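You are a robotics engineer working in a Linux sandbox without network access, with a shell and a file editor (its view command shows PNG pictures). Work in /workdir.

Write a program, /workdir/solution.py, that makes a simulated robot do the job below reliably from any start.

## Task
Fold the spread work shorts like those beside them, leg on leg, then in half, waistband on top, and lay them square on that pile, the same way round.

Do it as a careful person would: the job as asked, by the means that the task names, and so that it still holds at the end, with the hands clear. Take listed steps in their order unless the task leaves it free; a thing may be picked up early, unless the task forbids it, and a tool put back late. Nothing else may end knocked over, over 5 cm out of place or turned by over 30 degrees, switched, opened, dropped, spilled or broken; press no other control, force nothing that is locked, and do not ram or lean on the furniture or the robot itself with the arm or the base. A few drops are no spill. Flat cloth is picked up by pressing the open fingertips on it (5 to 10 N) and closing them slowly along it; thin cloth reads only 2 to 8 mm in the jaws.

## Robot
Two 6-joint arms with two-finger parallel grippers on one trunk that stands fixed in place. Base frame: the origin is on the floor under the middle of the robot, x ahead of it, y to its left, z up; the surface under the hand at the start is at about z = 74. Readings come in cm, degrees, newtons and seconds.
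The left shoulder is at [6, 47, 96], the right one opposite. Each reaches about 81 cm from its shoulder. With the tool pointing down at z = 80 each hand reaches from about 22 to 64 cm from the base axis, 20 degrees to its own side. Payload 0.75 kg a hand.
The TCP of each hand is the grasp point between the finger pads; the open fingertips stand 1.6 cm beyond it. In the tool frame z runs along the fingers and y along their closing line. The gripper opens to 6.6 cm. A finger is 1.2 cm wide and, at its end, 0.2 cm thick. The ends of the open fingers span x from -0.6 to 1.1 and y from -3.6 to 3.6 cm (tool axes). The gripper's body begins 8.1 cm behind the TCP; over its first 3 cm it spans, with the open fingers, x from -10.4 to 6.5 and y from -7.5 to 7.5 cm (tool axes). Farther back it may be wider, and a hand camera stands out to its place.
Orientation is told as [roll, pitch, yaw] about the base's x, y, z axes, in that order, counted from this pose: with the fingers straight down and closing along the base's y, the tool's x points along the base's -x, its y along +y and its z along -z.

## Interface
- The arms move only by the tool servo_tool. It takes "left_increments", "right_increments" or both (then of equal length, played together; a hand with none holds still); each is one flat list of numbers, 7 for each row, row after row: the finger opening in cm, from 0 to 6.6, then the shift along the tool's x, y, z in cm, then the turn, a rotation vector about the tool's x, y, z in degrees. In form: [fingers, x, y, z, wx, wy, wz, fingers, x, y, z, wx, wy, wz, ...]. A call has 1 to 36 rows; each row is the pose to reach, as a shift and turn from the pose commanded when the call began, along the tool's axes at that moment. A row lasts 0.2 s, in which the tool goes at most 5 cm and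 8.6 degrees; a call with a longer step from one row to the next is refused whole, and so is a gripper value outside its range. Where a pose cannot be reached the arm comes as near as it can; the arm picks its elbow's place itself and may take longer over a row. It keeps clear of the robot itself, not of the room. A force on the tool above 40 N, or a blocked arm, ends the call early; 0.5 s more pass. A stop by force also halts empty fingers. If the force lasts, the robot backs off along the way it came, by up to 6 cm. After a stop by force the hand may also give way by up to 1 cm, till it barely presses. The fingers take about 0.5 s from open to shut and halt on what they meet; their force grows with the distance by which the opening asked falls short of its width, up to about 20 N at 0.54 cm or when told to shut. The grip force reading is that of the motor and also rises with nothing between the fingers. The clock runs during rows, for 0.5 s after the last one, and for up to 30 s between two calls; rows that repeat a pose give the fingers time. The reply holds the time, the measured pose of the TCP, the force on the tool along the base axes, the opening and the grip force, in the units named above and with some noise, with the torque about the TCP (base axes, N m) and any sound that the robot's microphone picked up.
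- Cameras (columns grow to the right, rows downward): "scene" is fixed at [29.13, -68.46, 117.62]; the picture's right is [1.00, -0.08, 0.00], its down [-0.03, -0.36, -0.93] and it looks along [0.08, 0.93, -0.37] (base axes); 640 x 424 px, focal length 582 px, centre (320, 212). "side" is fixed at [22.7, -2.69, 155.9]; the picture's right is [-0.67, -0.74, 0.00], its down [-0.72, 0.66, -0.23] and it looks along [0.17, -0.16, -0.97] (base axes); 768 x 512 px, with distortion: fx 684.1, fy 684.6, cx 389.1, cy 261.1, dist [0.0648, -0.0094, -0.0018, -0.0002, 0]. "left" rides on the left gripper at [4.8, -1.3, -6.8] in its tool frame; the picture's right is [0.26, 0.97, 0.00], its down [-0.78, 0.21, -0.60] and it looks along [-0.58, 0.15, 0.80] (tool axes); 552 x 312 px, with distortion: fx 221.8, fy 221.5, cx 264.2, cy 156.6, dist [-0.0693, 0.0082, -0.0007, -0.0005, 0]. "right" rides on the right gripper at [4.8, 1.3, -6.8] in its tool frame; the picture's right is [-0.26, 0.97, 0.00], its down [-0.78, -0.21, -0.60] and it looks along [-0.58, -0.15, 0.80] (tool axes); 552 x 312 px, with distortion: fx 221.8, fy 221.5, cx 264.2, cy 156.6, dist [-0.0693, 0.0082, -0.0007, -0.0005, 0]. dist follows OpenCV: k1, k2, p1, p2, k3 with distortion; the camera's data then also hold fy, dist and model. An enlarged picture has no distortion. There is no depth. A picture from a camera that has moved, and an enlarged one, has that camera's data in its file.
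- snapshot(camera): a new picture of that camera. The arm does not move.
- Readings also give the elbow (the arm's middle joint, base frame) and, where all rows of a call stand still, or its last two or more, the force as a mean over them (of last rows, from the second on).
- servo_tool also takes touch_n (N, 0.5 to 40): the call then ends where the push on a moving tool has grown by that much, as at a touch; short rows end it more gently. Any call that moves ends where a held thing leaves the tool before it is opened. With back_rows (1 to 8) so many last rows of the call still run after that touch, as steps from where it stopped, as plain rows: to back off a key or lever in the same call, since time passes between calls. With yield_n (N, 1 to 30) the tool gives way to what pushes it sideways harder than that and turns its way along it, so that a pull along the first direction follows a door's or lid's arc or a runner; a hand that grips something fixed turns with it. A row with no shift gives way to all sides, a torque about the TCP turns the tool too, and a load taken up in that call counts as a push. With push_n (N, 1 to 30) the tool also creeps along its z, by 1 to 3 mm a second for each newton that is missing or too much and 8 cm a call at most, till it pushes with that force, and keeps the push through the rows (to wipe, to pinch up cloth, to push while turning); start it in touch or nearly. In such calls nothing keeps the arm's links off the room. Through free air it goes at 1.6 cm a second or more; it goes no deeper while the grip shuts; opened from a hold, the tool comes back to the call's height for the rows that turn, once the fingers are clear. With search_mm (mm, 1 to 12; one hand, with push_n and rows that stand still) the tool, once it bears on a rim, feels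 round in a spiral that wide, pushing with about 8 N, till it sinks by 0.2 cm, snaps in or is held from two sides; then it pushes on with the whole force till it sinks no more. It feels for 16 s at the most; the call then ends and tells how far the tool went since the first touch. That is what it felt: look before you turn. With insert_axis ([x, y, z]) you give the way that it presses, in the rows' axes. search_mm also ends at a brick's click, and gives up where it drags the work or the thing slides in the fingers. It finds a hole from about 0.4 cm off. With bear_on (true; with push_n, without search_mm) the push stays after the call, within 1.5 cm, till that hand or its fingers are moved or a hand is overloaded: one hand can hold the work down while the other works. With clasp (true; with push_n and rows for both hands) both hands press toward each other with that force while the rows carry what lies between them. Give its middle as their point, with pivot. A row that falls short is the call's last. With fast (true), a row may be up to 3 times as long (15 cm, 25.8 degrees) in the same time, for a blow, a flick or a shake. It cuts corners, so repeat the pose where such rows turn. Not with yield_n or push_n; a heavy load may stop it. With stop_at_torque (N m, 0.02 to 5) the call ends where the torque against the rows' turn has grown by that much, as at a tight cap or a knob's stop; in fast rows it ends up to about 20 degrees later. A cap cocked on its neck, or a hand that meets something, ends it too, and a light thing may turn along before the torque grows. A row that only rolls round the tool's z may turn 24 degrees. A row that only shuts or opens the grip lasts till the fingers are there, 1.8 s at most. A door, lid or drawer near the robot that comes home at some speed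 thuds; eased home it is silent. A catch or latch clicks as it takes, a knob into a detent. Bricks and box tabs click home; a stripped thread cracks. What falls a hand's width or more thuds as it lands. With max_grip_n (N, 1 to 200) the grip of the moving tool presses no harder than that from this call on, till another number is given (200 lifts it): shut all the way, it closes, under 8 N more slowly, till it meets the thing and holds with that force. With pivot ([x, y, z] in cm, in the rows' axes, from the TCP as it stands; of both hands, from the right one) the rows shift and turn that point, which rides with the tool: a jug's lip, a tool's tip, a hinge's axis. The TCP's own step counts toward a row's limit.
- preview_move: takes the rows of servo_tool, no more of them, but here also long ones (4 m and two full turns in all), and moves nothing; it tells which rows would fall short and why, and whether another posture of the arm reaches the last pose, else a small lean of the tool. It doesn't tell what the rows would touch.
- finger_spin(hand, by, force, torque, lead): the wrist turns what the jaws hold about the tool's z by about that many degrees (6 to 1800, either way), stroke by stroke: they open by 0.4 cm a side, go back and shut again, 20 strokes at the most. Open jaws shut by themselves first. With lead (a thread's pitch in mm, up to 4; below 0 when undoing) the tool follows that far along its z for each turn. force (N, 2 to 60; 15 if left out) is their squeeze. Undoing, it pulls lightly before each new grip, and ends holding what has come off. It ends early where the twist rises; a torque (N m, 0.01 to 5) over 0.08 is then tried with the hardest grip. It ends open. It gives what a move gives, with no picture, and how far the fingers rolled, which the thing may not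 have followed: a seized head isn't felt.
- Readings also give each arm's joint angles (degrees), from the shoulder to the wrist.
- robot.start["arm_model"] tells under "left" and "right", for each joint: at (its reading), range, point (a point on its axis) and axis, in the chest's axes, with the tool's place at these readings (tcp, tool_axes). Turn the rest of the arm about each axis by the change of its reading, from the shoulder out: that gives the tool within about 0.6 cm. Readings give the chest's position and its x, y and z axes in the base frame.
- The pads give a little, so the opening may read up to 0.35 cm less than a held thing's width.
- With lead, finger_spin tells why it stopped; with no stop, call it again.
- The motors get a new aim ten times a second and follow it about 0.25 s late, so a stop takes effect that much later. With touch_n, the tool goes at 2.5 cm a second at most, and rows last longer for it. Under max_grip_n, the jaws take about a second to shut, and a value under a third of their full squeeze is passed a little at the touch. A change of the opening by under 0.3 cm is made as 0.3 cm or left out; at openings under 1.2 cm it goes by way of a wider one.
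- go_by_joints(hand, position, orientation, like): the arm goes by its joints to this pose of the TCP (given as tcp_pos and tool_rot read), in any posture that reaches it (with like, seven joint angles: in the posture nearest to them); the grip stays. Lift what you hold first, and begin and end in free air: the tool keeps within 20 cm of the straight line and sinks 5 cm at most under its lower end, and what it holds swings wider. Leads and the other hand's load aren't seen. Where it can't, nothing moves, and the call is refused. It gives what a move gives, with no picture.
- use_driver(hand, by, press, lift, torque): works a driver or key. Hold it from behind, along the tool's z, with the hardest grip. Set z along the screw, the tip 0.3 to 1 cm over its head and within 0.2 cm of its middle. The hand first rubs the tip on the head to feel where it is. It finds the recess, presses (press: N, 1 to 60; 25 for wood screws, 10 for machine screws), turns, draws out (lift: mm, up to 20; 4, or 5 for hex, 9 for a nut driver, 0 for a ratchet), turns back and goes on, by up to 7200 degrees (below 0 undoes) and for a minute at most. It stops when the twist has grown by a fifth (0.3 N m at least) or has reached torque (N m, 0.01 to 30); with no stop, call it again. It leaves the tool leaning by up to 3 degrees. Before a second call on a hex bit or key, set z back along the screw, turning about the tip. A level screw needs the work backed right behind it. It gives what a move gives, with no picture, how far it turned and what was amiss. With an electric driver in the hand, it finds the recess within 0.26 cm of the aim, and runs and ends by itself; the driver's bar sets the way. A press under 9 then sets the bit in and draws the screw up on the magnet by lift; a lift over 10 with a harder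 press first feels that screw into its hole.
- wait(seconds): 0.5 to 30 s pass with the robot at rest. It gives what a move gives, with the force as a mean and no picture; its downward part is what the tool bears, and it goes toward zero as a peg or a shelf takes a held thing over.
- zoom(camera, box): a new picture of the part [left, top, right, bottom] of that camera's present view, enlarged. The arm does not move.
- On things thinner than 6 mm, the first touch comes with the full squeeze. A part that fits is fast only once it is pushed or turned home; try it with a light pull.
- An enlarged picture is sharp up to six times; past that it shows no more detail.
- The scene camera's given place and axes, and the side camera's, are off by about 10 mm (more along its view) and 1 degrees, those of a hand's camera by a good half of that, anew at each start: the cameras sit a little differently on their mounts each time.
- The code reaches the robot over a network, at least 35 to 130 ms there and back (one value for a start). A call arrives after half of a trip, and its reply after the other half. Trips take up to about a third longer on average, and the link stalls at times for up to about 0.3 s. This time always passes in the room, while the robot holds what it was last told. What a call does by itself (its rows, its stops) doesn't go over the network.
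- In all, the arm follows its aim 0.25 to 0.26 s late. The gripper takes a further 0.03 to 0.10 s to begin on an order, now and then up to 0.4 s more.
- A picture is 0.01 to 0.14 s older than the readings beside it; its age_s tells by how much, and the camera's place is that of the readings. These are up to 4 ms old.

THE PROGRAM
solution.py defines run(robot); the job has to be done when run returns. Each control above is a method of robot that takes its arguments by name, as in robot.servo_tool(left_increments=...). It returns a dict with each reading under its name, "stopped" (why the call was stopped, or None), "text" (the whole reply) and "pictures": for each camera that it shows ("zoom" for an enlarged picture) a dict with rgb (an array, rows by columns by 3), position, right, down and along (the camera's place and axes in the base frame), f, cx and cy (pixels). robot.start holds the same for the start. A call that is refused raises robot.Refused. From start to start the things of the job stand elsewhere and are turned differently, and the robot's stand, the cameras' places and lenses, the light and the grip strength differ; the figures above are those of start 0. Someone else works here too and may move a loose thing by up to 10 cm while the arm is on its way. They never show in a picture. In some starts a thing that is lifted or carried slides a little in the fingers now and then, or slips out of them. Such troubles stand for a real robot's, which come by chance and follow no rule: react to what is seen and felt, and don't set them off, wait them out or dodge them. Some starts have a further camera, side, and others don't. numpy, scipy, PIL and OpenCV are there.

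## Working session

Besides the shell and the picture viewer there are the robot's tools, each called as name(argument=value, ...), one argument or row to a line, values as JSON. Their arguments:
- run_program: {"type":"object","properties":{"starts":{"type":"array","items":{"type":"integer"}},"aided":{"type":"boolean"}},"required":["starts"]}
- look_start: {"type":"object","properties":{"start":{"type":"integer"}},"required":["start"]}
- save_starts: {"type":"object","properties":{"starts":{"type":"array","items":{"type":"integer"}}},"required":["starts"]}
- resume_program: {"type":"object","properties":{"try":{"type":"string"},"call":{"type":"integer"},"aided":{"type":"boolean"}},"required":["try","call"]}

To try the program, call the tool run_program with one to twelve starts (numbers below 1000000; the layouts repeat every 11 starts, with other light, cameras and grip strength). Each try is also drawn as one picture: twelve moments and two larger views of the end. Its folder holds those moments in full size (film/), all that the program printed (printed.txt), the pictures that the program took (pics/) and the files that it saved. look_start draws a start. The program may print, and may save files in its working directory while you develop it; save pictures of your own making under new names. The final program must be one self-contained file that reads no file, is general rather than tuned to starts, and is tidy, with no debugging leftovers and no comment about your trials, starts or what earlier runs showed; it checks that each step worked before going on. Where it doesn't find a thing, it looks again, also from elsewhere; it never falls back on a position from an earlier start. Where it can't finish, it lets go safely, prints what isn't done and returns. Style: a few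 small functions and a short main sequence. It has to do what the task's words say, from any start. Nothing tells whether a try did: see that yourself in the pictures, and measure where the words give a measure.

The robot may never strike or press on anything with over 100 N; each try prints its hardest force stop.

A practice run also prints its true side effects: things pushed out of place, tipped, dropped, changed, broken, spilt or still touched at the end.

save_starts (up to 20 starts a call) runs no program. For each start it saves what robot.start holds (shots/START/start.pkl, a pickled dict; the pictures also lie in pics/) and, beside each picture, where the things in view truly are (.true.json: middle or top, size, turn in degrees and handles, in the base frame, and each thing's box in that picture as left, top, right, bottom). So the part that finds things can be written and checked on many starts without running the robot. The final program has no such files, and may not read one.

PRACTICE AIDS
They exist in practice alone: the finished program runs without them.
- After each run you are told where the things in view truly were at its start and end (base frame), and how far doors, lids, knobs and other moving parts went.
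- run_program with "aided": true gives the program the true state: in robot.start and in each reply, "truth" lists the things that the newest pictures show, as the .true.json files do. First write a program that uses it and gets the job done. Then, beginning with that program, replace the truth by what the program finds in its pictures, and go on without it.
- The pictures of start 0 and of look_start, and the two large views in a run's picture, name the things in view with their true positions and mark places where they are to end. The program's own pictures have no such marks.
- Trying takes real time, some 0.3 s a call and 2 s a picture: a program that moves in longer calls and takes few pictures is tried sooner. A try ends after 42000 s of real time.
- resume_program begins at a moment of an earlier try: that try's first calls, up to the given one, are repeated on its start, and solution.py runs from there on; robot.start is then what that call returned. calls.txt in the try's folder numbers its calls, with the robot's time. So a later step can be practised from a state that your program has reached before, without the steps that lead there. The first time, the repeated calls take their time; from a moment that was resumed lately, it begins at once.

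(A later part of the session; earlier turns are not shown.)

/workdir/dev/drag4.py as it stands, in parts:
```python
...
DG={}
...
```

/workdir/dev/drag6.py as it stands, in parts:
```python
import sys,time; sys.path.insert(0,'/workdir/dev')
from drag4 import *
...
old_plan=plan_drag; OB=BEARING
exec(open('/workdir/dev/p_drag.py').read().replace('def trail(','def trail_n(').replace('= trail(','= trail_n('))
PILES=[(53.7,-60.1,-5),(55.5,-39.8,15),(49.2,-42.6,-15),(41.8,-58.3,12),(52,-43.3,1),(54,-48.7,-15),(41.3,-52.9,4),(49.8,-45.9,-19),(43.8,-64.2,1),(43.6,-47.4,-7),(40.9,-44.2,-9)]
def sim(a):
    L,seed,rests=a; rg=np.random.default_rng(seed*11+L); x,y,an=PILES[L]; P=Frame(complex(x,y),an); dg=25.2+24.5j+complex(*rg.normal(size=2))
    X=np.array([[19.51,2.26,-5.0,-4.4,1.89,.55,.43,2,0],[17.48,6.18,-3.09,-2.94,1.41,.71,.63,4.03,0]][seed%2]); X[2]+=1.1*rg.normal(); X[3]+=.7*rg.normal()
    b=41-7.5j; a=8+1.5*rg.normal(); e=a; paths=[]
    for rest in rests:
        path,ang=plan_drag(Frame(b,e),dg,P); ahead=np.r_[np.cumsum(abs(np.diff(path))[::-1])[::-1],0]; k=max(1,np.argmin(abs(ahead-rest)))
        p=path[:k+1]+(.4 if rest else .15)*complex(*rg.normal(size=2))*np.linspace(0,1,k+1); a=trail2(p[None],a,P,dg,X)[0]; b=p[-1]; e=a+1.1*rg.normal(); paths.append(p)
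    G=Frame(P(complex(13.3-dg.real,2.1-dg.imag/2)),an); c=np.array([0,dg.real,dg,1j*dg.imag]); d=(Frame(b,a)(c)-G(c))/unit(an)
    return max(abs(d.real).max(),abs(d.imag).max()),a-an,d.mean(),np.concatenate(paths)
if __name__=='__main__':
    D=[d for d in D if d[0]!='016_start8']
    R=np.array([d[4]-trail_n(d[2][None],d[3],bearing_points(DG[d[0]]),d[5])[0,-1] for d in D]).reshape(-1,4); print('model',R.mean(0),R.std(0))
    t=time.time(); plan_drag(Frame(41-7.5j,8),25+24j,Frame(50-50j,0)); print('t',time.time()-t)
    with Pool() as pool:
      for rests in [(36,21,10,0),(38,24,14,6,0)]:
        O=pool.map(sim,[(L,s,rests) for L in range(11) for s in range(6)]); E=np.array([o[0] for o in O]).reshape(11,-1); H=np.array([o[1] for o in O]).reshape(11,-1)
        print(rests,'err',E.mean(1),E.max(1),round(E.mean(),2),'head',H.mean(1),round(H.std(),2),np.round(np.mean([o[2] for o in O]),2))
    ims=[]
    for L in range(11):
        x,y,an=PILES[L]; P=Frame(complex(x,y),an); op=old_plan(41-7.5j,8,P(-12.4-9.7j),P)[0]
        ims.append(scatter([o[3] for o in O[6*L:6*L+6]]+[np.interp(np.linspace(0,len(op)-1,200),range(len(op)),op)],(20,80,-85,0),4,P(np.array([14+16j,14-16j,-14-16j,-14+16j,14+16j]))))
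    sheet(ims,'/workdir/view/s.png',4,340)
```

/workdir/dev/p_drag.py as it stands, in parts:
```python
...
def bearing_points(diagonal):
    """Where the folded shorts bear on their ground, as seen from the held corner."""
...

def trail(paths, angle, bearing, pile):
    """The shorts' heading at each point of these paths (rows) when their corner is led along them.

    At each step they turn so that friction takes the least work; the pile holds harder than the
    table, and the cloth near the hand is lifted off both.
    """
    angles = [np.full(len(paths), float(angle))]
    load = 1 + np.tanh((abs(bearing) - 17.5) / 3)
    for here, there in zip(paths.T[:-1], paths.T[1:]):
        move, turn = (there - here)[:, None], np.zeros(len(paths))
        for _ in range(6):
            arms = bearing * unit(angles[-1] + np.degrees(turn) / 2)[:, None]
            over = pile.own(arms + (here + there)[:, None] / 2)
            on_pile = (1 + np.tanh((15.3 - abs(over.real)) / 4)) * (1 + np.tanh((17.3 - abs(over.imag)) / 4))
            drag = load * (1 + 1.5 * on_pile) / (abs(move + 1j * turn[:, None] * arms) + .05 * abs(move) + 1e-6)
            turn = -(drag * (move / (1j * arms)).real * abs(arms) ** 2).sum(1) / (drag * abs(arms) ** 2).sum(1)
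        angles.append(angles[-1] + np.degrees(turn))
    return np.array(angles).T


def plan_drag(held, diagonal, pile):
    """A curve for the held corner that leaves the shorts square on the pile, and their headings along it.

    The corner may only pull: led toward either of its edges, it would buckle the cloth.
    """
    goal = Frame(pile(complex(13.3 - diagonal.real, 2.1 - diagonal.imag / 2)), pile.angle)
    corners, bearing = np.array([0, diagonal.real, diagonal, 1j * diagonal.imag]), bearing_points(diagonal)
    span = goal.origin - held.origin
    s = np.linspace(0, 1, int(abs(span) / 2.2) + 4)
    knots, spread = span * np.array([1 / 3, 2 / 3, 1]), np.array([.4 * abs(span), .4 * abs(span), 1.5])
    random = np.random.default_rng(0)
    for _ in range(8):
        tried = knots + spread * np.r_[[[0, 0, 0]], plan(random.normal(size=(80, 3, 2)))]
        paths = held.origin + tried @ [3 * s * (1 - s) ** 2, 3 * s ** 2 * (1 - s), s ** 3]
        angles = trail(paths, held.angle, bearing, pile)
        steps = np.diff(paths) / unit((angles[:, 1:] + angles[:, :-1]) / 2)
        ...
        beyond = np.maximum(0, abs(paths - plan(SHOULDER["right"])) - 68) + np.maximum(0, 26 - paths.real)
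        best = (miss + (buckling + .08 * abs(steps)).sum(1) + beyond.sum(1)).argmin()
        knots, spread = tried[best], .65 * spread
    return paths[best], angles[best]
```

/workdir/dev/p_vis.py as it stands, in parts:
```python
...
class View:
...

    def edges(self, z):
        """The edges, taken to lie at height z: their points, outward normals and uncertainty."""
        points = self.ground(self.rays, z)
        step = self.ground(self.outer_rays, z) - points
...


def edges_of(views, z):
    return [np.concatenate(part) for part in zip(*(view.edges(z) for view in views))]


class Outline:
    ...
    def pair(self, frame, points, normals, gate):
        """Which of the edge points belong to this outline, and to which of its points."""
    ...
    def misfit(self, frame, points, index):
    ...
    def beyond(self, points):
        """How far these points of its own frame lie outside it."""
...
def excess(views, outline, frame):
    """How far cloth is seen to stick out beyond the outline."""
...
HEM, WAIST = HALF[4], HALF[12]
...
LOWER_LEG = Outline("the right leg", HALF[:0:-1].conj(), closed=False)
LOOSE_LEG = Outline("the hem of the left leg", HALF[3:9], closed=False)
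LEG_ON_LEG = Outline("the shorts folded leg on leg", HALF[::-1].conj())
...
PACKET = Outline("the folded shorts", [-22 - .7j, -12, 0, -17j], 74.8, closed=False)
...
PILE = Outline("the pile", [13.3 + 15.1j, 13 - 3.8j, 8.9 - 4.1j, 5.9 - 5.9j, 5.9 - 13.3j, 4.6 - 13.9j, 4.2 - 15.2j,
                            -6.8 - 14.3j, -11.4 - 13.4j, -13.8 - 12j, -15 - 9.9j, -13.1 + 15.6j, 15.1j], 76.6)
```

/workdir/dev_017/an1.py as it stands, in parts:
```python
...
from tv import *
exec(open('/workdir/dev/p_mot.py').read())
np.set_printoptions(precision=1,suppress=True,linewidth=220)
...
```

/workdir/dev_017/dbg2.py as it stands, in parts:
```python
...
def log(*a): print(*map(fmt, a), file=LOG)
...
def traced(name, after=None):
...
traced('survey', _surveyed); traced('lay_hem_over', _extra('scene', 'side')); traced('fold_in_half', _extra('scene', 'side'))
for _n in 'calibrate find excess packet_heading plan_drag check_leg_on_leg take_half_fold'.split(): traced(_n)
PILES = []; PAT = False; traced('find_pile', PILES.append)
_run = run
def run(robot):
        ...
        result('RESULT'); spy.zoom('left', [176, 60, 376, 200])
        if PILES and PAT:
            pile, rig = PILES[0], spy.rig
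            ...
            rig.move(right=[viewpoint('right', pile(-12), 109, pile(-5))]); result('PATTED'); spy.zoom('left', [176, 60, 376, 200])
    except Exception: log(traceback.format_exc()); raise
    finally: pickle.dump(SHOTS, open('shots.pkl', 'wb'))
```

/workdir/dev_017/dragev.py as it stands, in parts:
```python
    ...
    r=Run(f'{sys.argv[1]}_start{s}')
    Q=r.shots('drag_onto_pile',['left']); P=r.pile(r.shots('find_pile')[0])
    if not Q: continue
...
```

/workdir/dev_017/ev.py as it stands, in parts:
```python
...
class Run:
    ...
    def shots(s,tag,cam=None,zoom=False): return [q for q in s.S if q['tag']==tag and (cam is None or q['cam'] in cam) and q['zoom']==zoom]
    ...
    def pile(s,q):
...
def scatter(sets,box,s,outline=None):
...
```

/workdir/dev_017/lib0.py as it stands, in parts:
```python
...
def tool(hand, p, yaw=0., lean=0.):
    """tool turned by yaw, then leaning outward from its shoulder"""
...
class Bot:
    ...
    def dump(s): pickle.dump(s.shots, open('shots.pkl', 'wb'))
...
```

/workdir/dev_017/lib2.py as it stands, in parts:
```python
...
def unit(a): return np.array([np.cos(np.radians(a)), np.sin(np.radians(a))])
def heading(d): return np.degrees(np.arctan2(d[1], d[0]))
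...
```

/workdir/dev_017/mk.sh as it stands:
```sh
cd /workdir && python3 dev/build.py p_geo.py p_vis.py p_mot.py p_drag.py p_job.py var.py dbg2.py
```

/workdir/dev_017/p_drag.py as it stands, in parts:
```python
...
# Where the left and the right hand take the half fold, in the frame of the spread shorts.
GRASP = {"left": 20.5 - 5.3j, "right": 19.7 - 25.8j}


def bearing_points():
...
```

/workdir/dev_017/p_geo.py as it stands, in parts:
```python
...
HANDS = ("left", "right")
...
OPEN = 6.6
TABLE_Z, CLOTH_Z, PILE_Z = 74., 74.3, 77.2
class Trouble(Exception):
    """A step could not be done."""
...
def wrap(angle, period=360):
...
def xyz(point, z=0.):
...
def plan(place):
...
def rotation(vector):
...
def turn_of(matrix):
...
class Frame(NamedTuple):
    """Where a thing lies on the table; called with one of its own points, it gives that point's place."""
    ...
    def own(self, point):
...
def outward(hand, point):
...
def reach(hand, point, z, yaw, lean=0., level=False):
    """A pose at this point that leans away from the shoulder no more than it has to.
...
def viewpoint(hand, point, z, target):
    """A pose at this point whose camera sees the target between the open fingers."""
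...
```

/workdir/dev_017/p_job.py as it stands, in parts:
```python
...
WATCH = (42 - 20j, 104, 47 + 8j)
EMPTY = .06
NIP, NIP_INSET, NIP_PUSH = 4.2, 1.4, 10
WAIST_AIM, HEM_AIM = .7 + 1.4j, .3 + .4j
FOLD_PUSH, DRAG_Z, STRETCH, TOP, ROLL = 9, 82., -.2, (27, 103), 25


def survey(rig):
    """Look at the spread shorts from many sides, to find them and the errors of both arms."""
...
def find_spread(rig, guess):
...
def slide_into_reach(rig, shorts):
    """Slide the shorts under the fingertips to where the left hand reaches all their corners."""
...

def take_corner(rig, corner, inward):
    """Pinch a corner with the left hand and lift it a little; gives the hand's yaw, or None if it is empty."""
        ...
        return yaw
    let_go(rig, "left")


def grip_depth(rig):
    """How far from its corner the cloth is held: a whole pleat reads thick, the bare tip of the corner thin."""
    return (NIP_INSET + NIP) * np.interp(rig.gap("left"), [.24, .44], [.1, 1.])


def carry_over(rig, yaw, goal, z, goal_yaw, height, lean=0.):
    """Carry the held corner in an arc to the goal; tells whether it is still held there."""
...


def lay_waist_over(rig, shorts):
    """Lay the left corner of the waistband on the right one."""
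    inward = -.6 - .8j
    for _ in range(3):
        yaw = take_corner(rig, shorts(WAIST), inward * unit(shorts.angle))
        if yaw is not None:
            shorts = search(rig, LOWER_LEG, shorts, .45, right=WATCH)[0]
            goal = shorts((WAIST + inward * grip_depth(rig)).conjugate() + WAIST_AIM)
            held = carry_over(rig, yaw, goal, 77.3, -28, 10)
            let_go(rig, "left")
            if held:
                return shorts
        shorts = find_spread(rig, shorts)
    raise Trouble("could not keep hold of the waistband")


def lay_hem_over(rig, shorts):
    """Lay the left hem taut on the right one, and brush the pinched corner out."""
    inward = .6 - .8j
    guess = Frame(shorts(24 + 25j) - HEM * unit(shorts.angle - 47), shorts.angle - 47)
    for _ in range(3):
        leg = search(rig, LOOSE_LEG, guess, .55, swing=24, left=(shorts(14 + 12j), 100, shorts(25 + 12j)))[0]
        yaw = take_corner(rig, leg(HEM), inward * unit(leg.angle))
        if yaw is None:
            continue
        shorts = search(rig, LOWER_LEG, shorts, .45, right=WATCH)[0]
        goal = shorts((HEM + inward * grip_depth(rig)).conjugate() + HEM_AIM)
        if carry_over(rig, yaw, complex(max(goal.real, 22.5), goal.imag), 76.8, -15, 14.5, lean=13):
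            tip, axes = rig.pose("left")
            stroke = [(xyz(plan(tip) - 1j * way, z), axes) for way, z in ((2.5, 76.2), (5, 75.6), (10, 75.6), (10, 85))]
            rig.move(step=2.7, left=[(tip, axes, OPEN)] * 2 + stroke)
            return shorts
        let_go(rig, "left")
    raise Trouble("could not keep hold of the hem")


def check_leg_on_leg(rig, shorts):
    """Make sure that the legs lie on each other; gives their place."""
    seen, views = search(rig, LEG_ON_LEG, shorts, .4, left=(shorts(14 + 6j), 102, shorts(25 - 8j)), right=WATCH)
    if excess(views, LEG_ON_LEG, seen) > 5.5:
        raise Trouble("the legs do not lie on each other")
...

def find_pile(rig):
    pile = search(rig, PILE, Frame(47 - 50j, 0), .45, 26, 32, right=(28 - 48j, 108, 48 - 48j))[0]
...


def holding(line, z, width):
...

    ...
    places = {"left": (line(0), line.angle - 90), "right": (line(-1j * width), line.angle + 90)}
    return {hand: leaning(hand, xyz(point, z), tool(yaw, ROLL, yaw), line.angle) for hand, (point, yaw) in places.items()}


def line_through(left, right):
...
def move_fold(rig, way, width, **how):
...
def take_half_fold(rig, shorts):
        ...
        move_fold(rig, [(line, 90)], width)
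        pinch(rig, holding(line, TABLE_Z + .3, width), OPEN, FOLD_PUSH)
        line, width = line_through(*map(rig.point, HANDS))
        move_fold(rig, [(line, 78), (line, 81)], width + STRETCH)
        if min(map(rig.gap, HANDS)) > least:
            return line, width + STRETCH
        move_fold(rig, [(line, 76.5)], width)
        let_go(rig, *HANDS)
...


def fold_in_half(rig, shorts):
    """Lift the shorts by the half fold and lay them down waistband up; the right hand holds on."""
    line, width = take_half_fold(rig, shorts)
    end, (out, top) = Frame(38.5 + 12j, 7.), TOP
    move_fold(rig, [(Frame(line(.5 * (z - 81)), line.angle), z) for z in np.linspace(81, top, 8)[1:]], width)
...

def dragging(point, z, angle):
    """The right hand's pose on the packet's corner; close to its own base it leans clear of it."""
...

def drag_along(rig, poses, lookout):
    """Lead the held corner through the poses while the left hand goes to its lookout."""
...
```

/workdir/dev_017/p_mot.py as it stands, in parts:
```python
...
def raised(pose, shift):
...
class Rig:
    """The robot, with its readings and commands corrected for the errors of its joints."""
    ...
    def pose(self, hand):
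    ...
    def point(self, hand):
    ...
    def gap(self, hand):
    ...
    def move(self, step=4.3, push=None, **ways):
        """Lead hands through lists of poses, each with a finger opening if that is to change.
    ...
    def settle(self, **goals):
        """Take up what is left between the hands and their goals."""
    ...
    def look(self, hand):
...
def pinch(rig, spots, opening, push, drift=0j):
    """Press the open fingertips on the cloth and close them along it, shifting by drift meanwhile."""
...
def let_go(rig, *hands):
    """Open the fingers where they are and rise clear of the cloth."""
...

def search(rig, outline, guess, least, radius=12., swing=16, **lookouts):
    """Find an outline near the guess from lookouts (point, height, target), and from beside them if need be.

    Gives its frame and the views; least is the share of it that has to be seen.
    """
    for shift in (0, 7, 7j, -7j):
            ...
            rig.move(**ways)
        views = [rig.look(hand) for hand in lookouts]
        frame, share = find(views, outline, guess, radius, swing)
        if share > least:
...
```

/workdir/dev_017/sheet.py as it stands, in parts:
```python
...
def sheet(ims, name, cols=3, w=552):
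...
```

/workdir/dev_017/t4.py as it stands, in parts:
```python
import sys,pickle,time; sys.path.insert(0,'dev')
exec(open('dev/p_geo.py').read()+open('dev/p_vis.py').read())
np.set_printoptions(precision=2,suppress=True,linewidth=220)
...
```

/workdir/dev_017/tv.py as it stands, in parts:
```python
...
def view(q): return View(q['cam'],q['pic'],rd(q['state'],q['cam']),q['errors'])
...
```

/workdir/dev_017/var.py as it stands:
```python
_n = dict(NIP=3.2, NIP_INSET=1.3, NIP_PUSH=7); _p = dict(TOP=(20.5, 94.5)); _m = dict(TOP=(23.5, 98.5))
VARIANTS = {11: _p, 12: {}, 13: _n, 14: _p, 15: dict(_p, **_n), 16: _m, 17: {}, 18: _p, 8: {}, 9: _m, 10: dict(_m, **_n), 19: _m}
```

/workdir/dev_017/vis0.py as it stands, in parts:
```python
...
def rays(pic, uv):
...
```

View /workdir/view/s.png

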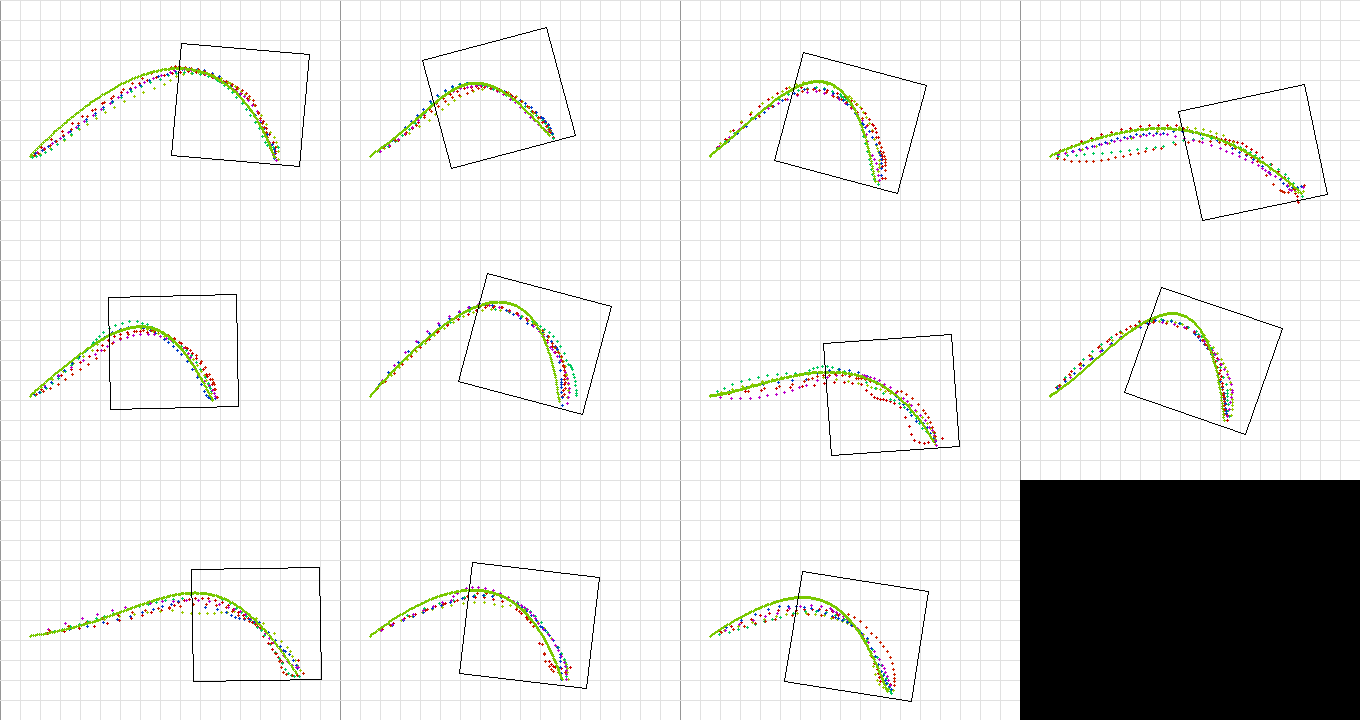

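```bash
cd /workdir; cat > dev/drag7.py <<'E'
import sys,time; sys.path.insert(0,'/workdir/dev')
import drag6
from drag6 import *
src=open('/workdir/dev/p_drag.py').read().replace('def trail(','def trail_n(').replace('= trail(','= trail_n(')
def variant(wm,wh,wl,it=8):
    s=src.replace('best = (miss +',f'best = ({wm}*miss + {wh}*abs(angles[:, -1] - pile.angle) + {wl}*abs(angles[:, max(-len(s),-5)] - pile.angle)*(abs(span)>15) +').replace('range(8)',f'range({it})')
    exec(s,drag6.__dict__)
for v in [(3,0,0),(2,.5,0),(2,.5,.15),(2,.5,.3)]:
    variant(*v)
    with Pool(2) as pool:
        O=pool.map(drag6.sim,[(L,s,(36,21,10,0)) for L in range(11) for s in range(6)]); E=np.array([o[0] for o in O]).reshape(11,-1); H=np.array([o[1] for o in O]).reshape(11,-1)
        print(v,'err',E.mean(1),E.max(1),round(E.mean(),2),'head',H.mean(1),round(H.std(),2),np.round(np.mean([o[2] for o in O]),2),'len',np.mean([abs(np.diff(o[3])).sum() for o in O]).round(1))
    if v==(2,.5,.15):
        ims=[]
        for L in range(11):
            x,y,an=PILES[L]; P=Frame(complex(x,y),an); op=old_plan(41-7.5j,8,P(-12.4-9.7j),P)[0]
            ims.append(scatter([o[3] for o in O[6*L:6*L+6]]+[np.interp(np.linspace(0,len(op)-1,200),range(len(op)),op)],(20,80,-85,0),4,P(np.array([14+16j,14-16j,-14-16j,-14+16j,14+16j]))))
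        sheet(ims,'/workdir/view/s.png',4,340)
E
time python3 dev/drag7.py
```

```text
(3, 0, 0) err [0.8 1.2 1.2 0.7 1.  1.2 1.2 0.7 0.8 1.4 0.7] [1.5 2.1 2.4 1.1 2.  2.8 2.4 1.2 1.6 2.7 1.4] 0.99 head [ 0.1  1.3  1.9  0.2  0.4  1.4  0.7  0.7 -0.3 -0.1 -0.1] 2.09 (-0.22+0.07j) len 67.2
(2, 0.5, 0) err [0.9 1.3 1.2 0.8 1.  1.2 1.5 0.7 0.9 1.5 0.8] [1.4 2.2 2.1 1.1 1.7 2.5 3.  1.4 2.  2.6 1.5] 1.08 head [ 0.2  1.3  0.8  0.2  0.   0.9  0.5  0.6 -0.4 -0.1 -0.2] 1.83 (-0.27+0.06j) len 66.8
(2, 0.5, 0.15) err [0.9 1.2 1.2 0.7 1.  1.1 1.2 0.7 0.9 1.5 0.9] [1.4 2.2 2.  1.  1.8 2.4 2.2 1.  2.  2.8 1.9] 1.02 head [ 0.1  1.2  0.8  0.1  0.1  0.7  0.5  0.5 -0.6 -0.3 -0.3] 1.84 (-0.23+0.05j) len 67.9
(2, 0.5, 0.3) err [0.8 1.1 1.  0.7 0.8 1.2 1.1 0.7 0.9 1.4 0.9] [1.4 2.  1.6 1.1 1.3 2.4 2.4 1.1 1.9 2.7 1.7] 0.96 head [ 0.   1.   0.7  0.1 -0.   0.7  0.5  0.5 -0.6 -0.4 -0.3] 1.83 (-0.12+0.01j) len 68.7
real	1m37.180s
user	2m35.265s
sys	0m0.242s
```

View /workdir/view/s.png

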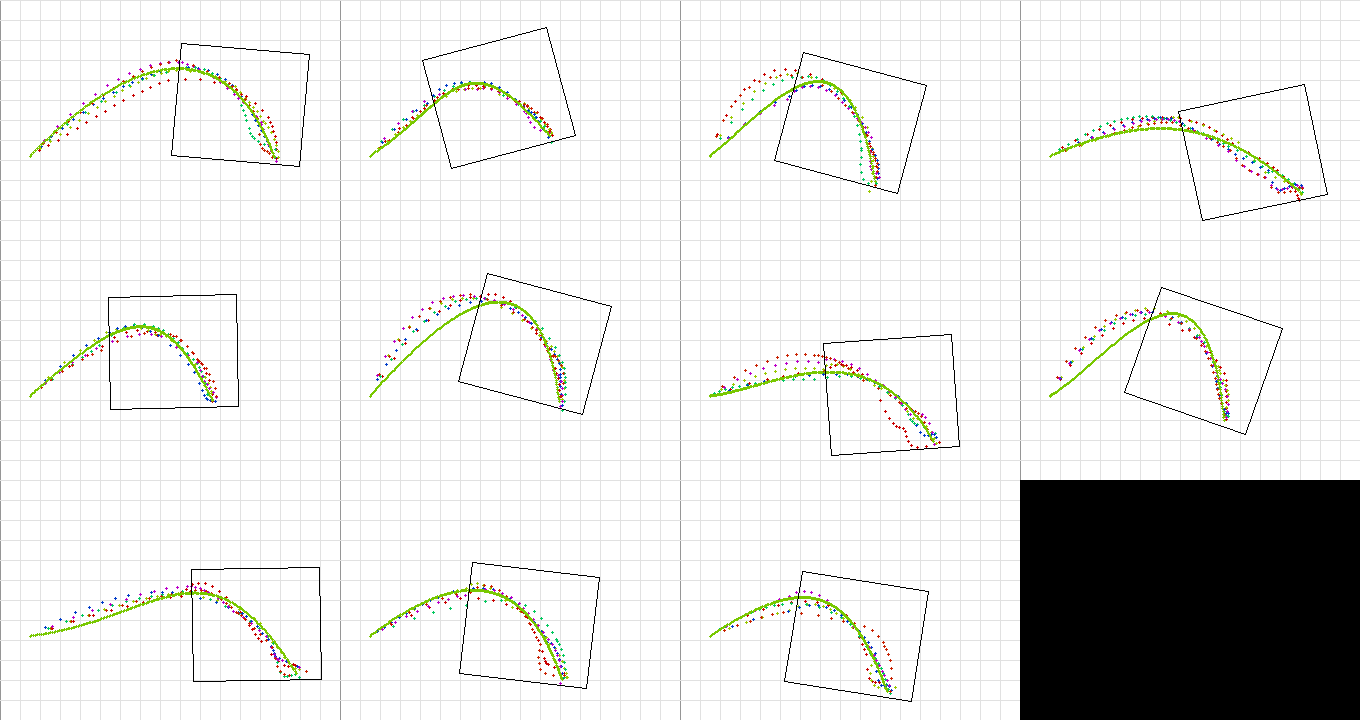

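```bash
cd /workdir; python3 - <<'E'
s=open('dev/p_drag.py').read()
s=s.replace('def plan_drag(held, diagonal, pile):','def plan_drag(held, diagonal, bearing, pile):')
s=s.replace('''    corners, bearing = np.array([0, diagonal.real, diagonal, 1j * diagonal.imag]), bearing_points(diagonal)
''','''    corners = np.array([0, diagonal.real, diagonal, 1j * diagonal.imag])
''')
s=s.replace('''        best = (miss + (buckling + .08 * abs(steps)).sum(1) + beyond.sum(1)).argmin()
''','''        skew = abs(angles[:, [-1, -5]] - pile.angle) @ [.4, .2 * (abs(span) > 15)]
        best = (2.5 * miss + skew + (buckling + .08 * abs(steps)).sum(1) + beyond.sum(1)).argmin()
''').replace('int(abs(span) / 2.2) + 4','int(abs(span) / 2.2) + 5')
open('dev/p_drag.py','w').write(s)
t=open('dev/drag6.py').read()
t=t.replace('L,seed,rests=a;','L,seed,rests,K=a;').replace('e=a; paths=[]','e=a; paths=[]; Bp=bearing_points(dg)').replace('plan_drag(Frame(b,e),dg,P)','plan_drag(Frame(b,e),dg,Bp,P)')
t=t.replace('b=p[-1]; e=a+1.1*rg.normal();','b=p[-1]; e0=e; e=a+1.1*rg.normal(); Bp=Bp*unit(-K*(e-trail_n(p[None],e0,Bp,P)[0,-1]));')
t=t[:t.index("if __name__")]+'''if __name__=='__main__':
    D=[d for d in D if d[0]!='016_start8']
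    for K in (0,.5,.8,1.1):
        R=[]
        for d in D:
            if d[1]==0: Bp=bearing_points(DG[d[0]])
            R.append(d[4]-trail_n(d[2][None],d[3],Bp,d[5])[0,-1]); Bp=Bp*unit(-K*R[-1])
        R=np.reshape(R,(-1,4)); print('real',K,R.mean(0),np.round(R.std(0),2).tolist())
    with Pool() as pool:
      for K in (0,.5,.8):
        O=pool.map(sim,[(L,s,(36,21,10,0),K) for L in range(11) for s in range(6)]); E=np.array([o[0] for o in O]).reshape(11,-1); H=np.array([o[1] for o in O]).reshape(11,-1)
        print(K,'err',E.mean(1),E.max(1),round(E.mean(),2),'head',H.mean(1),round(H.std(),2),np.round(np.mean([o[2] for o in O]),2))
'''
open('dev/drag6.py','w').write(t)
E
time python3 dev/drag6.py
```

```text
real 0 [ 0.2 -0.4  0.   0. ] [1.44, 1.65, 1.52, 1.23]
real 0.5 [ 0.2 -0.4  0.1  0.1] [1.44, 1.36, 1.3, 0.84]
real 0.8 [ 0.2 -0.5  0.1  0.1] [1.44, 1.21, 1.22, 0.68]
real 1.1 [ 0.2 -0.5  0.1  0.1] [1.44, 1.09, 1.16, 0.58]
0 err [0.8 1.  1.  0.7 0.8 1.1 1.2 0.7 0.8 1.3 0.8] [1.4 2.1 1.6 1.  1.4 2.7 2.7 1.1 1.7 2.7 1.7] 0.93 head [ 0.1  1.3  0.9  0.2  0.2  0.9  0.4  0.5 -0.4 -0.1 -0.3] 1.87 (-0.17+0.04j)
0.5 err [0.5 0.7 0.8 0.5 0.5 0.7 0.7 0.7 0.6 0.9 0.5] [0.8 1.3 1.  0.8 0.9 1.6 1.1 1.  1.2 1.9 0.9] 0.64 head [ 0.2  0.6  0.7  0.4 -0.1  0.4  0.6  0.7  0.2 -0.2  0. ] 1.26 (-0.11+0.05j)
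0.8 err [0.4 0.6 0.8 0.5 0.4 0.8 0.6 0.7 0.6 0.7 0.4] [0.8 1.  1.2 0.9 0.6 1.5 0.8 1.  1.  1.6 1.1] 0.58 head [ 0.3  0.3  0.7  0.5 -0.3  0.1  0.5  0.8  0.4 -0.2  0.2] 1.19 (-0.1+0.05j)
real	1m18.910s
user	2m10.703s
sys	0m0.161s
```

```bash
cd /workdir; for d in runs/016_start* runs/017_start*; do echo -n "$(grep -B1 -m1 'lay_waist_over right' $d/log.txt | grep -oP 'gap=\S+') "; done; echo
python3 - <<'E'
s=open('dev/p_vis.py').read()
s=s.replace('''    def edges(self, z):
''','''    def omit(self, pile):
        """Forget the edges on and close to the pile."""
        keep = off_pile(pile, self.ground(self.rays, PACKET.z)) > 2
        self.rays, self.outer_rays = self.rays[keep], self.outer_rays[keep]
        return self

    def edges(self, z):
''')
s=s.replace('''def edges_of(views, z):''','''def off_pile(pile, points):
    return np.maximum(abs(pile.own(points).real) - 14, abs(pile.own(points).imag) - 16)


def edges_of(views, z):''')
open('dev/p_vis.py','w').write(s)

s=open('dev/p_mot.py').read()
s=s.replace('''def search(rig, outline, guess, least, radius=12., swing=16, **lookouts):''','''def search(rig, outline, guess, least, radius=12., swing=16, pile=None, **lookouts):''')
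s=s.replace('''    Gives its frame and the views; least is the share of it that has to be seen.
''','''    Gives its frame and the views; least is the share of it that has to be seen, apart from the pile.
''')
s=s.replace('''        views = [rig.look(hand) for hand in lookouts]
        frame, share''','''        views = [rig.look(hand).omit(pile) if pile else rig.look(hand) for hand in lookouts]
        frame, share''')
open('dev/p_mot.py','w').write(s)

s=open('dev/p_job.py').read()
s=s.replace('''EMPTY = .06
NIP, NIP_INSET, NIP_PUSH = 4.2, 1.4, 10
WAIST_AIM, HEM_AIM = .7 + 1.4j, .3 + .4j
FOLD_PUSH, DRAG_Z, STRETCH, TOP, ROLL = 9, 82., -.2, (27, 103), 25
''','''DRAG_WATCH = (38 + 2j, 110)
# Jaw readings with nothing in them, and with a whole pleat of a corner rather than its bare tip.
EMPTY, PLEAT = .06, .27
# In the frame of the spread shorts: where the held pleats of waistband and hem are laid down,
# and where the hands take the half fold.
WAIST_GOAL, HEM_GOAL = 45.3 - 13.8j, 3 - 27.7j
GRASP = {"left": 20.5 - 5.3j, "right": 19.7 - 25.8j}
''')
a=s.index('def take_corner'); b=s.index('def carry_over')
s=s[:a]+'''def take_corner(rig, corner, inward, least):
    """Pinch a corner with the left hand and lift it a little; gives the hand's yaw, or None if it has too little."""
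    middle = corner + 3.5 * inward
    yaw = outward("left", middle)
    yaw += wrap(heading(inward) - 90 - yaw, 180)
    axes = reach("left", corner, TABLE_Z, yaw, level=True)[1]
    pinch(rig, {"left": (xyz(middle, TABLE_Z), axes)}, 4.2, 10, 2.1 * inward)
    rig.move(left=[raised(rig.pose("left"), 3.5)] * 2)
    if rig.gap("left") > least:
        return yaw
    let_go(rig, "left")


'''+s[b:]
a=s.index('def lay_waist_over'); b=s.index('def find_pile')
s=s[:a]+'''def lay_waist_over(rig, shorts):
    """Lay the left corner of the waistband on the right one."""
    for least in (PLEAT, PLEAT, EMPTY):
        corner = shorts(WAIST)
        yaw = take_corner(rig, corner, unit(shorts.angle - 127), least)
        if yaw is not None:
            shorts = search(rig, LOWER_LEG, shorts, .45, right=WATCH)[0]
            held = abs(shorts(WAIST) - corner) < 5 and carry_over(rig, yaw, shorts(WAIST_GOAL), 77.3, -28, 10)
            let_go(rig, "left")
            if held:
                return shorts
        shorts = find_spread(rig, shorts)
    raise Trouble("could not keep hold of the waistband")


def lay_hem_over(rig, shorts):
    """Lay the left hem taut on the right one, and brush the pinched corner out."""
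    guess = Frame(shorts(24 + 25j) - HEM * unit(shorts.angle - 47), shorts.angle - 47)
    for least in (HEM_FIRST, PLEAT, EMPTY):
        leg = search(rig, LOOSE_LEG, guess, .55, swing=24, left=(shorts(14 + 12j), 100, shorts(25 + 12j)))[0]
        yaw = take_corner(rig, leg(HEM), unit(leg.angle - 53), least)
        if yaw is None:
            continue
        shorts = search(rig, LOWER_LEG, shorts, .45, right=WATCH)[0]
        goal = shorts(HEM_GOAL)
        if carry_over(rig, yaw, complex(max(goal.real, 22.5), goal.imag), 76.8, -15, 14.5, lean=13):
            tip, axes = rig.pose("left")
            stroke = [(xyz(plan(tip) - 1j * way, z), axes) for way, z in ((2.5, 76.2), (5, 75.6), (10, 75.6), (10, 85))]
            rig.move(step=2.7, left=[(tip, axes, OPEN)] * 2 + stroke)
            return shorts
        let_go(rig, "left")
    raise Trouble("could not keep hold of the hem")


def check_leg_on_leg(rig, shorts):
    """Make sure that the legs lie on each other; gives their place, which the lower leg told best if it has stayed."""
    seen, views = search(rig, LEG_ON_LEG, shorts, .4, left=(shorts(14 + 6j), 102, shorts(25 - 8j)), right=WATCH)
    if excess(views, LEG_ON_LEG, seen) > 5.5:
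        raise Trouble("the legs do not lie on each other")
    return shorts if abs(seen(20 - 15j) - shorts(20 - 15j)) < 4 else seen


'''+s[b:]
s=s.replace('tool(yaw, ROLL, yaw)','tool(yaw, 25, yaw)').replace('OPEN, FOLD_PUSH)','OPEN, 9)')
s=s.replace('''        line, width = line_through(*map(rig.point, HANDS))
        move_fold(rig, [(line, 78), (line, 81)], width + STRETCH)
        if min(map(rig.gap, HANDS)) > least:
            return line, width + STRETCH
''','''        line, width = line_through(*map(rig.point, HANDS))
        move_fold(rig, [(line, 78), (line, 81)], width - .2)
        if min(map(rig.gap, HANDS)) > least:
            return line, width - .2
''')
s=s.replace("end, (out, top) = Frame(38.5 + 12j, 7.), TOP","end, out, top = Frame(38.5 + 12j, 7.), 20.5, 94.5")
s=s.replace('''    let_go(rig, "left")
    return end.angle
''','''    let_go(rig, "left")
    held = Frame(rig.point("right"), end.angle)
    packet = search(rig, PACKET, Frame(held(DIAGONAL), end.angle), .5, 5, left=(held(6 + 46j), 104, held(16 + 18j)))[0]
    if abs(packet(-DIAGONAL) - held.origin) > 6:
        raise Trouble("the shorts are not folded in half")
    return packet
''').replace('GRASP = {"left": 20.5 - 5.3j, "right": 19.7 - 25.8j}\n','GRASP = {"left": 20.5 - 5.3j, "right": 19.7 - 25.8j}\nDIAGONAL = 25 + 24.5j\n')
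a=s.index('def drag_along')
s=s[:a]+'''def drag_along(rig, poses, target):
    """Lead the held corner through the poses while the left hand turns its camera to the target."""
    (tip, axes), (to_tip, to_axes) = rig.pose("left"), viewpoint("left", *DRAG_WATCH, target)
    rig.move(right=poses, left=[(tip + (to_tip - tip) * s, rotation(turn_of(to_axes @ axes.T) * s) @ axes)
                                for s in np.linspace(0, 1, len(poses) + 1)[1:]])


def packet_heading(view, held, diagonal, pile):
    """How the folded shorts have swung about the held corner, judged by their edges beside the pile."""
    points, normals, doubt = view.omit(pile).edges(PACKET.z)
    points = view.ground(view.rays, PACKET.z + np.interp(off_pile(pile, points), [0, 7.5], [3, 0]))
    points, normals = points[doubt < .8], normals[doubt < .8]
    angles, scores = held.angle + np.arange(-20, 20.1, .5), []
    for angle in angles:
        frame = Frame(held.origin + .98 * diagonal * unit(angle), angle)
        good, index = PACKET.pair(frame, points, normals, 3)
        scores.append(np.exp(-(PACKET.misfit(frame, points[good], index) / 1.2) ** 2).sum())
    return angles[np.argmax(scores - .01 * (angles - held.angle) ** 2)]


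def steer(rig, packet, pile):
    """Draw the held corner to its place in stages, and correct the course after each by what is seen.

    If the corner slips out, gives about where the shorts were left.
    """
    held = Frame(rig.point("right"), packet.angle)
    diagonal = held.own(packet.origin)
    bearing = bearing_points(diagonal)
    for rest in (36, 21, 10, 0):
        path, angles = plan_drag(held, diagonal, bearing, pile)
        ahead = np.r_[np.cumsum(abs(np.diff(path))[::-1])[::-1], 0]
        stop = np.argmin(abs(ahead - rest))
        if not stop:
            continue
        poses = list(map(dragging, path, np.interp(ahead, [0, 14], [79.8, 82]), angles))
        drag_along(rig, poses[1:stop + 1], Frame(path[stop], angles[stop])(15 + 15j))
        if rig.gap("right") < EMPTY:
            return Frame(path[stop // 2] + diagonal * unit(angles[stop // 2]), angles[stop // 2])
        if rest:
            path[stop] = rig.point("right")
            expected = Frame(path[stop], trail(path[None, :stop + 1], held.angle, bearing, pile)[0, -1])
            held = Frame(path[stop], packet_heading(rig.look("left"), expected, diagonal, pile))
            bearing = bearing * unit(.7 * np.clip(expected.angle - held.angle, -5, 5))
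    rig.settle(right=dragging(path[-1], 79.3, angles[-1]))


def drag_onto_pile(rig, packet, pile):
    """Draw the folded shorts onto the pile, and take their corner again if it slips out."""
    for _ in range(3):
        lost = steer(rig, packet, pile)
        let_go(rig, "right")
        if lost is None:
            return
        packet = search(rig, PACKET, lost, .4, 20, 24, pile, left=(*DRAG_WATCH, lost(-DIAGONAL / 2)))[0]
        corner = packet(2 + 1j - DIAGONAL)
        ground = np.interp(off_pile(pile, corner), [0, 5], [PILE_Z, TABLE_Z])
        pinch(rig, {"right": dragging(corner, ground + 1, packet.angle)}, OPEN, 9)
    raise Trouble("the folded shorts kept slipping out of the hand")


def check_pile(rig, pile):
    seen, views = search(rig, PILE, pile, .3, 6, 8, right=(pile(-12), 109, pile(-5)))
    if excess(views, PILE, seen) > 4:
        raise Trouble("the shorts do not lie square on the pile")


def run(robot):
    rig = Rig(robot)
    try:
        shorts = slide_into_reach(rig, survey(rig))
        shorts = lay_hem_over(rig, lay_waist_over(rig, shorts))
        shorts = check_leg_on_leg(rig, shorts)
        pile = find_pile(rig)
        drag_onto_pile(rig, fold_in_half(rig, shorts), pile)
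        check_pile(rig, pile)
    except (Trouble, robot.Refused) as trouble:
        print("The job is not done:", trouble)
        for hand in HANDS:
            if rig.opening[hand] < OPEN or rig.pose(hand)[0][2] < 85:
                let_go(rig, hand)
'''
s=s.replace('EMPTY, PLEAT = .06, .27\n','EMPTY, PLEAT = .06, .27\nHEM_FIRST = PLEAT\n')
open('dev/p_job.py','w').write(s)
import numpy as np
print((48+19.7j+(-.6-.8j)*5.6).conjugate()+.7+1.4j,(31.7j+(.6-.8j)*4.5).conjugate()+.3+.4j)
E
```

```text
gap=0.36  gap=0.36 gap=0.49 gap=0.47  gap=0.45 gap=0.32  gap=0.39 gap=0.35 gap=0.41 gap=0.54 gap=0.47 gap=0.41 gap=0.41 gap=0.43 gap=0.38 gap=0.43 gap=0.42 gap=0.49 gap=0.63 gap=0.47 gap=0.63 
(45.34-13.819999999999999j) (2.9999999999999996-27.7j)
```

```bash
cd /workdir; python3 - <<'E'
s=open('dev/dbg2.py').read()
s=s.replace("PILES = []; PAT = False; traced('find_pile', PILES.append)","""traced('find_pile'); PLANS = []; traced('plan_drag', PLANS.append); traced('steer'); DROP = 0; LEGS = []; _drag_along = drag_along
def drag_along(rig, poses, target):
    LEGS.append(1)
    if len(LEGS) == DROP:
        k = len(poses) // 2; _drag_along(rig, poses[:k], target); p = rig.pose('right'); log('DROP')
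        rig.move(right=[(*p, 3)] * 2 + [(*raised(p, 4), 3), (*raised(p, 4), 0), (*raised(p, 4), 0)]); poses = [raised(q, 3) for q in poses[k:]]
    _drag_along(rig, poses, target)""").replace('packet_heading plan_drag check','packet_heading check')
a=s.index("        if PILES and PAT:"); b=s.index("    except Exception")
s=s[:a]+s[b:]
s=s.replace("finally: pickle.dump(SHOTS, open('shots.pkl', 'wb'))","finally: pickle.dump(SHOTS, open('shots.pkl', 'wb')); pickle.dump(PLANS, open('plans.pkl', 'wb'))")
open('dev/dbg2.py','w').write(s)
open('dev/var.py','w').write("VARIANTS = {211: dict(DROP=1), 202: dict(HEM_FIRST=.95), 207: dict(HEM_FIRST=.95)}\n")
s=open('dev/dragev.py').read()
s=s.replace("Q=r.shots('drag_onto_pile',['left']);","Q=r.shots('fold_in_half',['left'])[-1:]+r.shots('drag_onto_pile',['left']);")
open('dev/dragev.py','w').write(s)
E
sh dev/mk.sh; python3 dev/mock3.py 200 201 202 203 204 205 206 207 208 209 210 211; tail -32 /tmp/mock/log.txt | cut -c1-220
```

```text
200 t 94 calls 43 []
201 t 97 calls 43 []
202 t 105 calls 49 []
203 t 95 calls 43 []
204 t 94 calls 43 []
205 t 95 calls 43 []
206 t 100 calls 43 []
207 t 104 calls 49 []
208 t 94 calls 43 []
209 t 97 calls 43 []
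210 t 94 calls 43 []
211 t 97 calls 45 []
  #53 t=64.1 (0.7) n=1 L [43.  22.2 75.7] rot=[  0 -25 -92] F=[0 0 0] gap=6.6 n=1 R [42.2  1.7 75.7] rot=[  0 -25  88] F=[ 0  0 -1] gap=6.6  ['']
  #54 t=67.4 (3.3) n=14 L [43.  22.2 74.2] rot=[  0 -25 -92] F=[0 0 0] gap=0.7 n=14 R [42.2  1.7 74.2] rot=[  0 -25  88] F=[ 0  0 -1] gap=0.7 push ['']
  #55 t=68.5 (1.1) n=3 L [43.  22.2 81. ] rot=[  0 -25 -92] F=[0 0 0] gap=0.7 n=3 R [42.2  1.9 81. ] rot=[  0 -25  88] F=[ 0  0 -1] gap=0.7  ['']
> take_half_fold (F((43+22.2j),-2.2) 20.2)
  #56 t=70.4 (1.9) n=7 L [49.7 21.9 94.5] rot=[  0 -25 -92] F=[0 0 0] gap=0.7 n=7 R [49.   1.7 94.5] rot=[-12 -25  93] F=[ 0  0 -1] gap=0.7  ['']
  #57 t=72.1 (1.7) n=6 L [58.8 14.5 94.5] rot=[  5 -25 -85] F=[0 0 0] gap=0.7 n=6 R [61.3 -5.6 94.5] rot=[-32 -22 110] F=[ 0  0 -1] gap=0.7  ['']
  #58 t=75.8 (3.7) n=16 L [38.5 12.  77.5] rot=[  0 -25 -83] F=[0 0 0] gap=0.7 n=16 R [41.  -8.1 77.5] rot=[  0 -25  97] F=[ 0  0 -1] gap=0.7  ['']
  #59 t=77.5 (1.7) n=6 L [38.5 12.  86.5] rot=[  0 -25 -83] F=[0 0 0] gap=6.6  ['']
  #60 t=79.8 (2.3) n=9 L [ 41.3  38.3 104. ] rot=[  5 -18 -78] F=[0 0 0] gap=6.6  ['']
 #61 fold_in_half left [22.4+43.7j 22.6-19.7j 70.6 -7.6j 70.3+31.6j 70.5+12.2j] [74.7 74.6 74.7 75.1 74.2] 75.8
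> fold_in_half F((62.8+19.3j),7.0)
> plan_drag ([(41-8.1j)..(35.2-49.3j)] [7.0..-15.0])
  #64 t=82.7 (2.9) n=12 L [ 35.3   5.8 110.1] rot=[  2  -8 -36] F=[0 0 0] gap=6.6 n=12 R [ 55.9 -15.5  82. ] rot=[-10   2 135] F=[ 0  0 -1] gap=0.7  ['']
DROP
  #65 t=84.2 (1.5) n=5 R [ 55.9 -15.5  86. ] rot=[-10   2 135] F=[ 0  0 -1] gap=0.7  ['']
  #66 t=85.7 (1.5) n=5 L [ 35.3   5.8 110.1] rot=[  2  -8 -36] F=[0 0 0] gap=6.6 n=5 R [ 60.4 -28.   85. ] rot=[ -9   5 137] F=[ 0  0 -1] gap=0.7  ['']
 #67 drag_onto_pile left [22.4+43.7j 22.6-19.7j 70.6 -7.6j 70.3+31.6j 70.5+12.2j] [74.7 74.6 74.7 75.1 74.2] 75.8
> plan_drag ([(60.4-28j)..(35.3-49.3j)] [49.5..-15.0])
  #68 t=87.6 (1.9) n=7 L [ 37.7   2.5 110. ] rot=[  4 -17 -59] F=[0 0 0] gap=6.6 n=7 R [ 54.4 -41.3  82. ] rot=[-10   3 113] F=[ 0  0 -1] gap=0.7  ['']
 #69 drag_onto_pile left [22.4+43.7j 22.6-19.7j 70.6 -7.6j 70.3+31.6j 70.5+12.2j] [74.7 74.6 74.7 75.1 74.2] 75.8
> plan_drag ([(54.4-41.3j)..(35.3-49.4j)] [25.6..-14.9])
  #70 t=89.7 (2.1) n=8 L [ 38.   2. 110.] rot=[  6 -21 -73] F=[0 0 0] gap=6.6 n=8 R [ 45.5 -48.3  81.4] rot=[-10   1  95] F=[ 0  0 -1] gap=0.7  ['']
 #71 drag_onto_pile left [22.4+43.7j 22.6-19.7j 70.6 -7.6j 70.3+31.6j 70.5+12.2j] [74.7 74.6 74.7 75.1 74.2] 75.8
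> plan_drag ([(45.5-48.3j)..(34.7-49.1j)] [6.7..-15.0])
  #72 t=91.8 (2.1) n=8 L [ 38.   2. 110.] rot=[  6 -23 -85] F=[0 0 0] gap=6.6 n=8 R [ 34.7 -49.1  79.8] rot=[-7 -1 75] F=[ 0  0 -1] gap=0.7  ['']
  #73 t=92.5 (0.7) n=1 R [ 34.7 -49.1  79.3] rot=[-7 -1 75] F=[ 0  0 -1] gap=0.7  ['']
> steer None
  #74 t=94.2 (1.7) n=6 R [ 34.7 -49.1  88.3] rot=[-7 -1 75] F=[ 0  0 -1] gap=6.6  ['']
  #75 t=96.9 (2.7) n=11 R [ 37.6 -39.5 109. ] rot=[ 2  8 -1] F=[ 0  0 -1] gap=6.6  ['']
 #76 check_pile right [22.4+43.7j 22.6-19.7j 70.6 -7.6j 70.3+31.6j 70.5+12.2j] [74.7 74.6 74.7 75.1 74.2] 75.8
 #77 end right [22.4+43.7j 22.6-19.7j 70.6 -7.6j 70.3+31.6j 70.5+12.2j] [74.7 74.6 74.7 75.1 74.2] 75.8
RESULT F((49.2-42.6j),-15.0) [-48.1+76.4j -31.7+15.2j  11.6+39.1j   1.3+77.1j   6.4+58.3j] rect [-31.7+15.2j  11.6+39.1j   1.3+77.1j -48.1+76.4j] [74.6 74.7 75.1 74.7] mid (-16.9+52j) top 75.8
```

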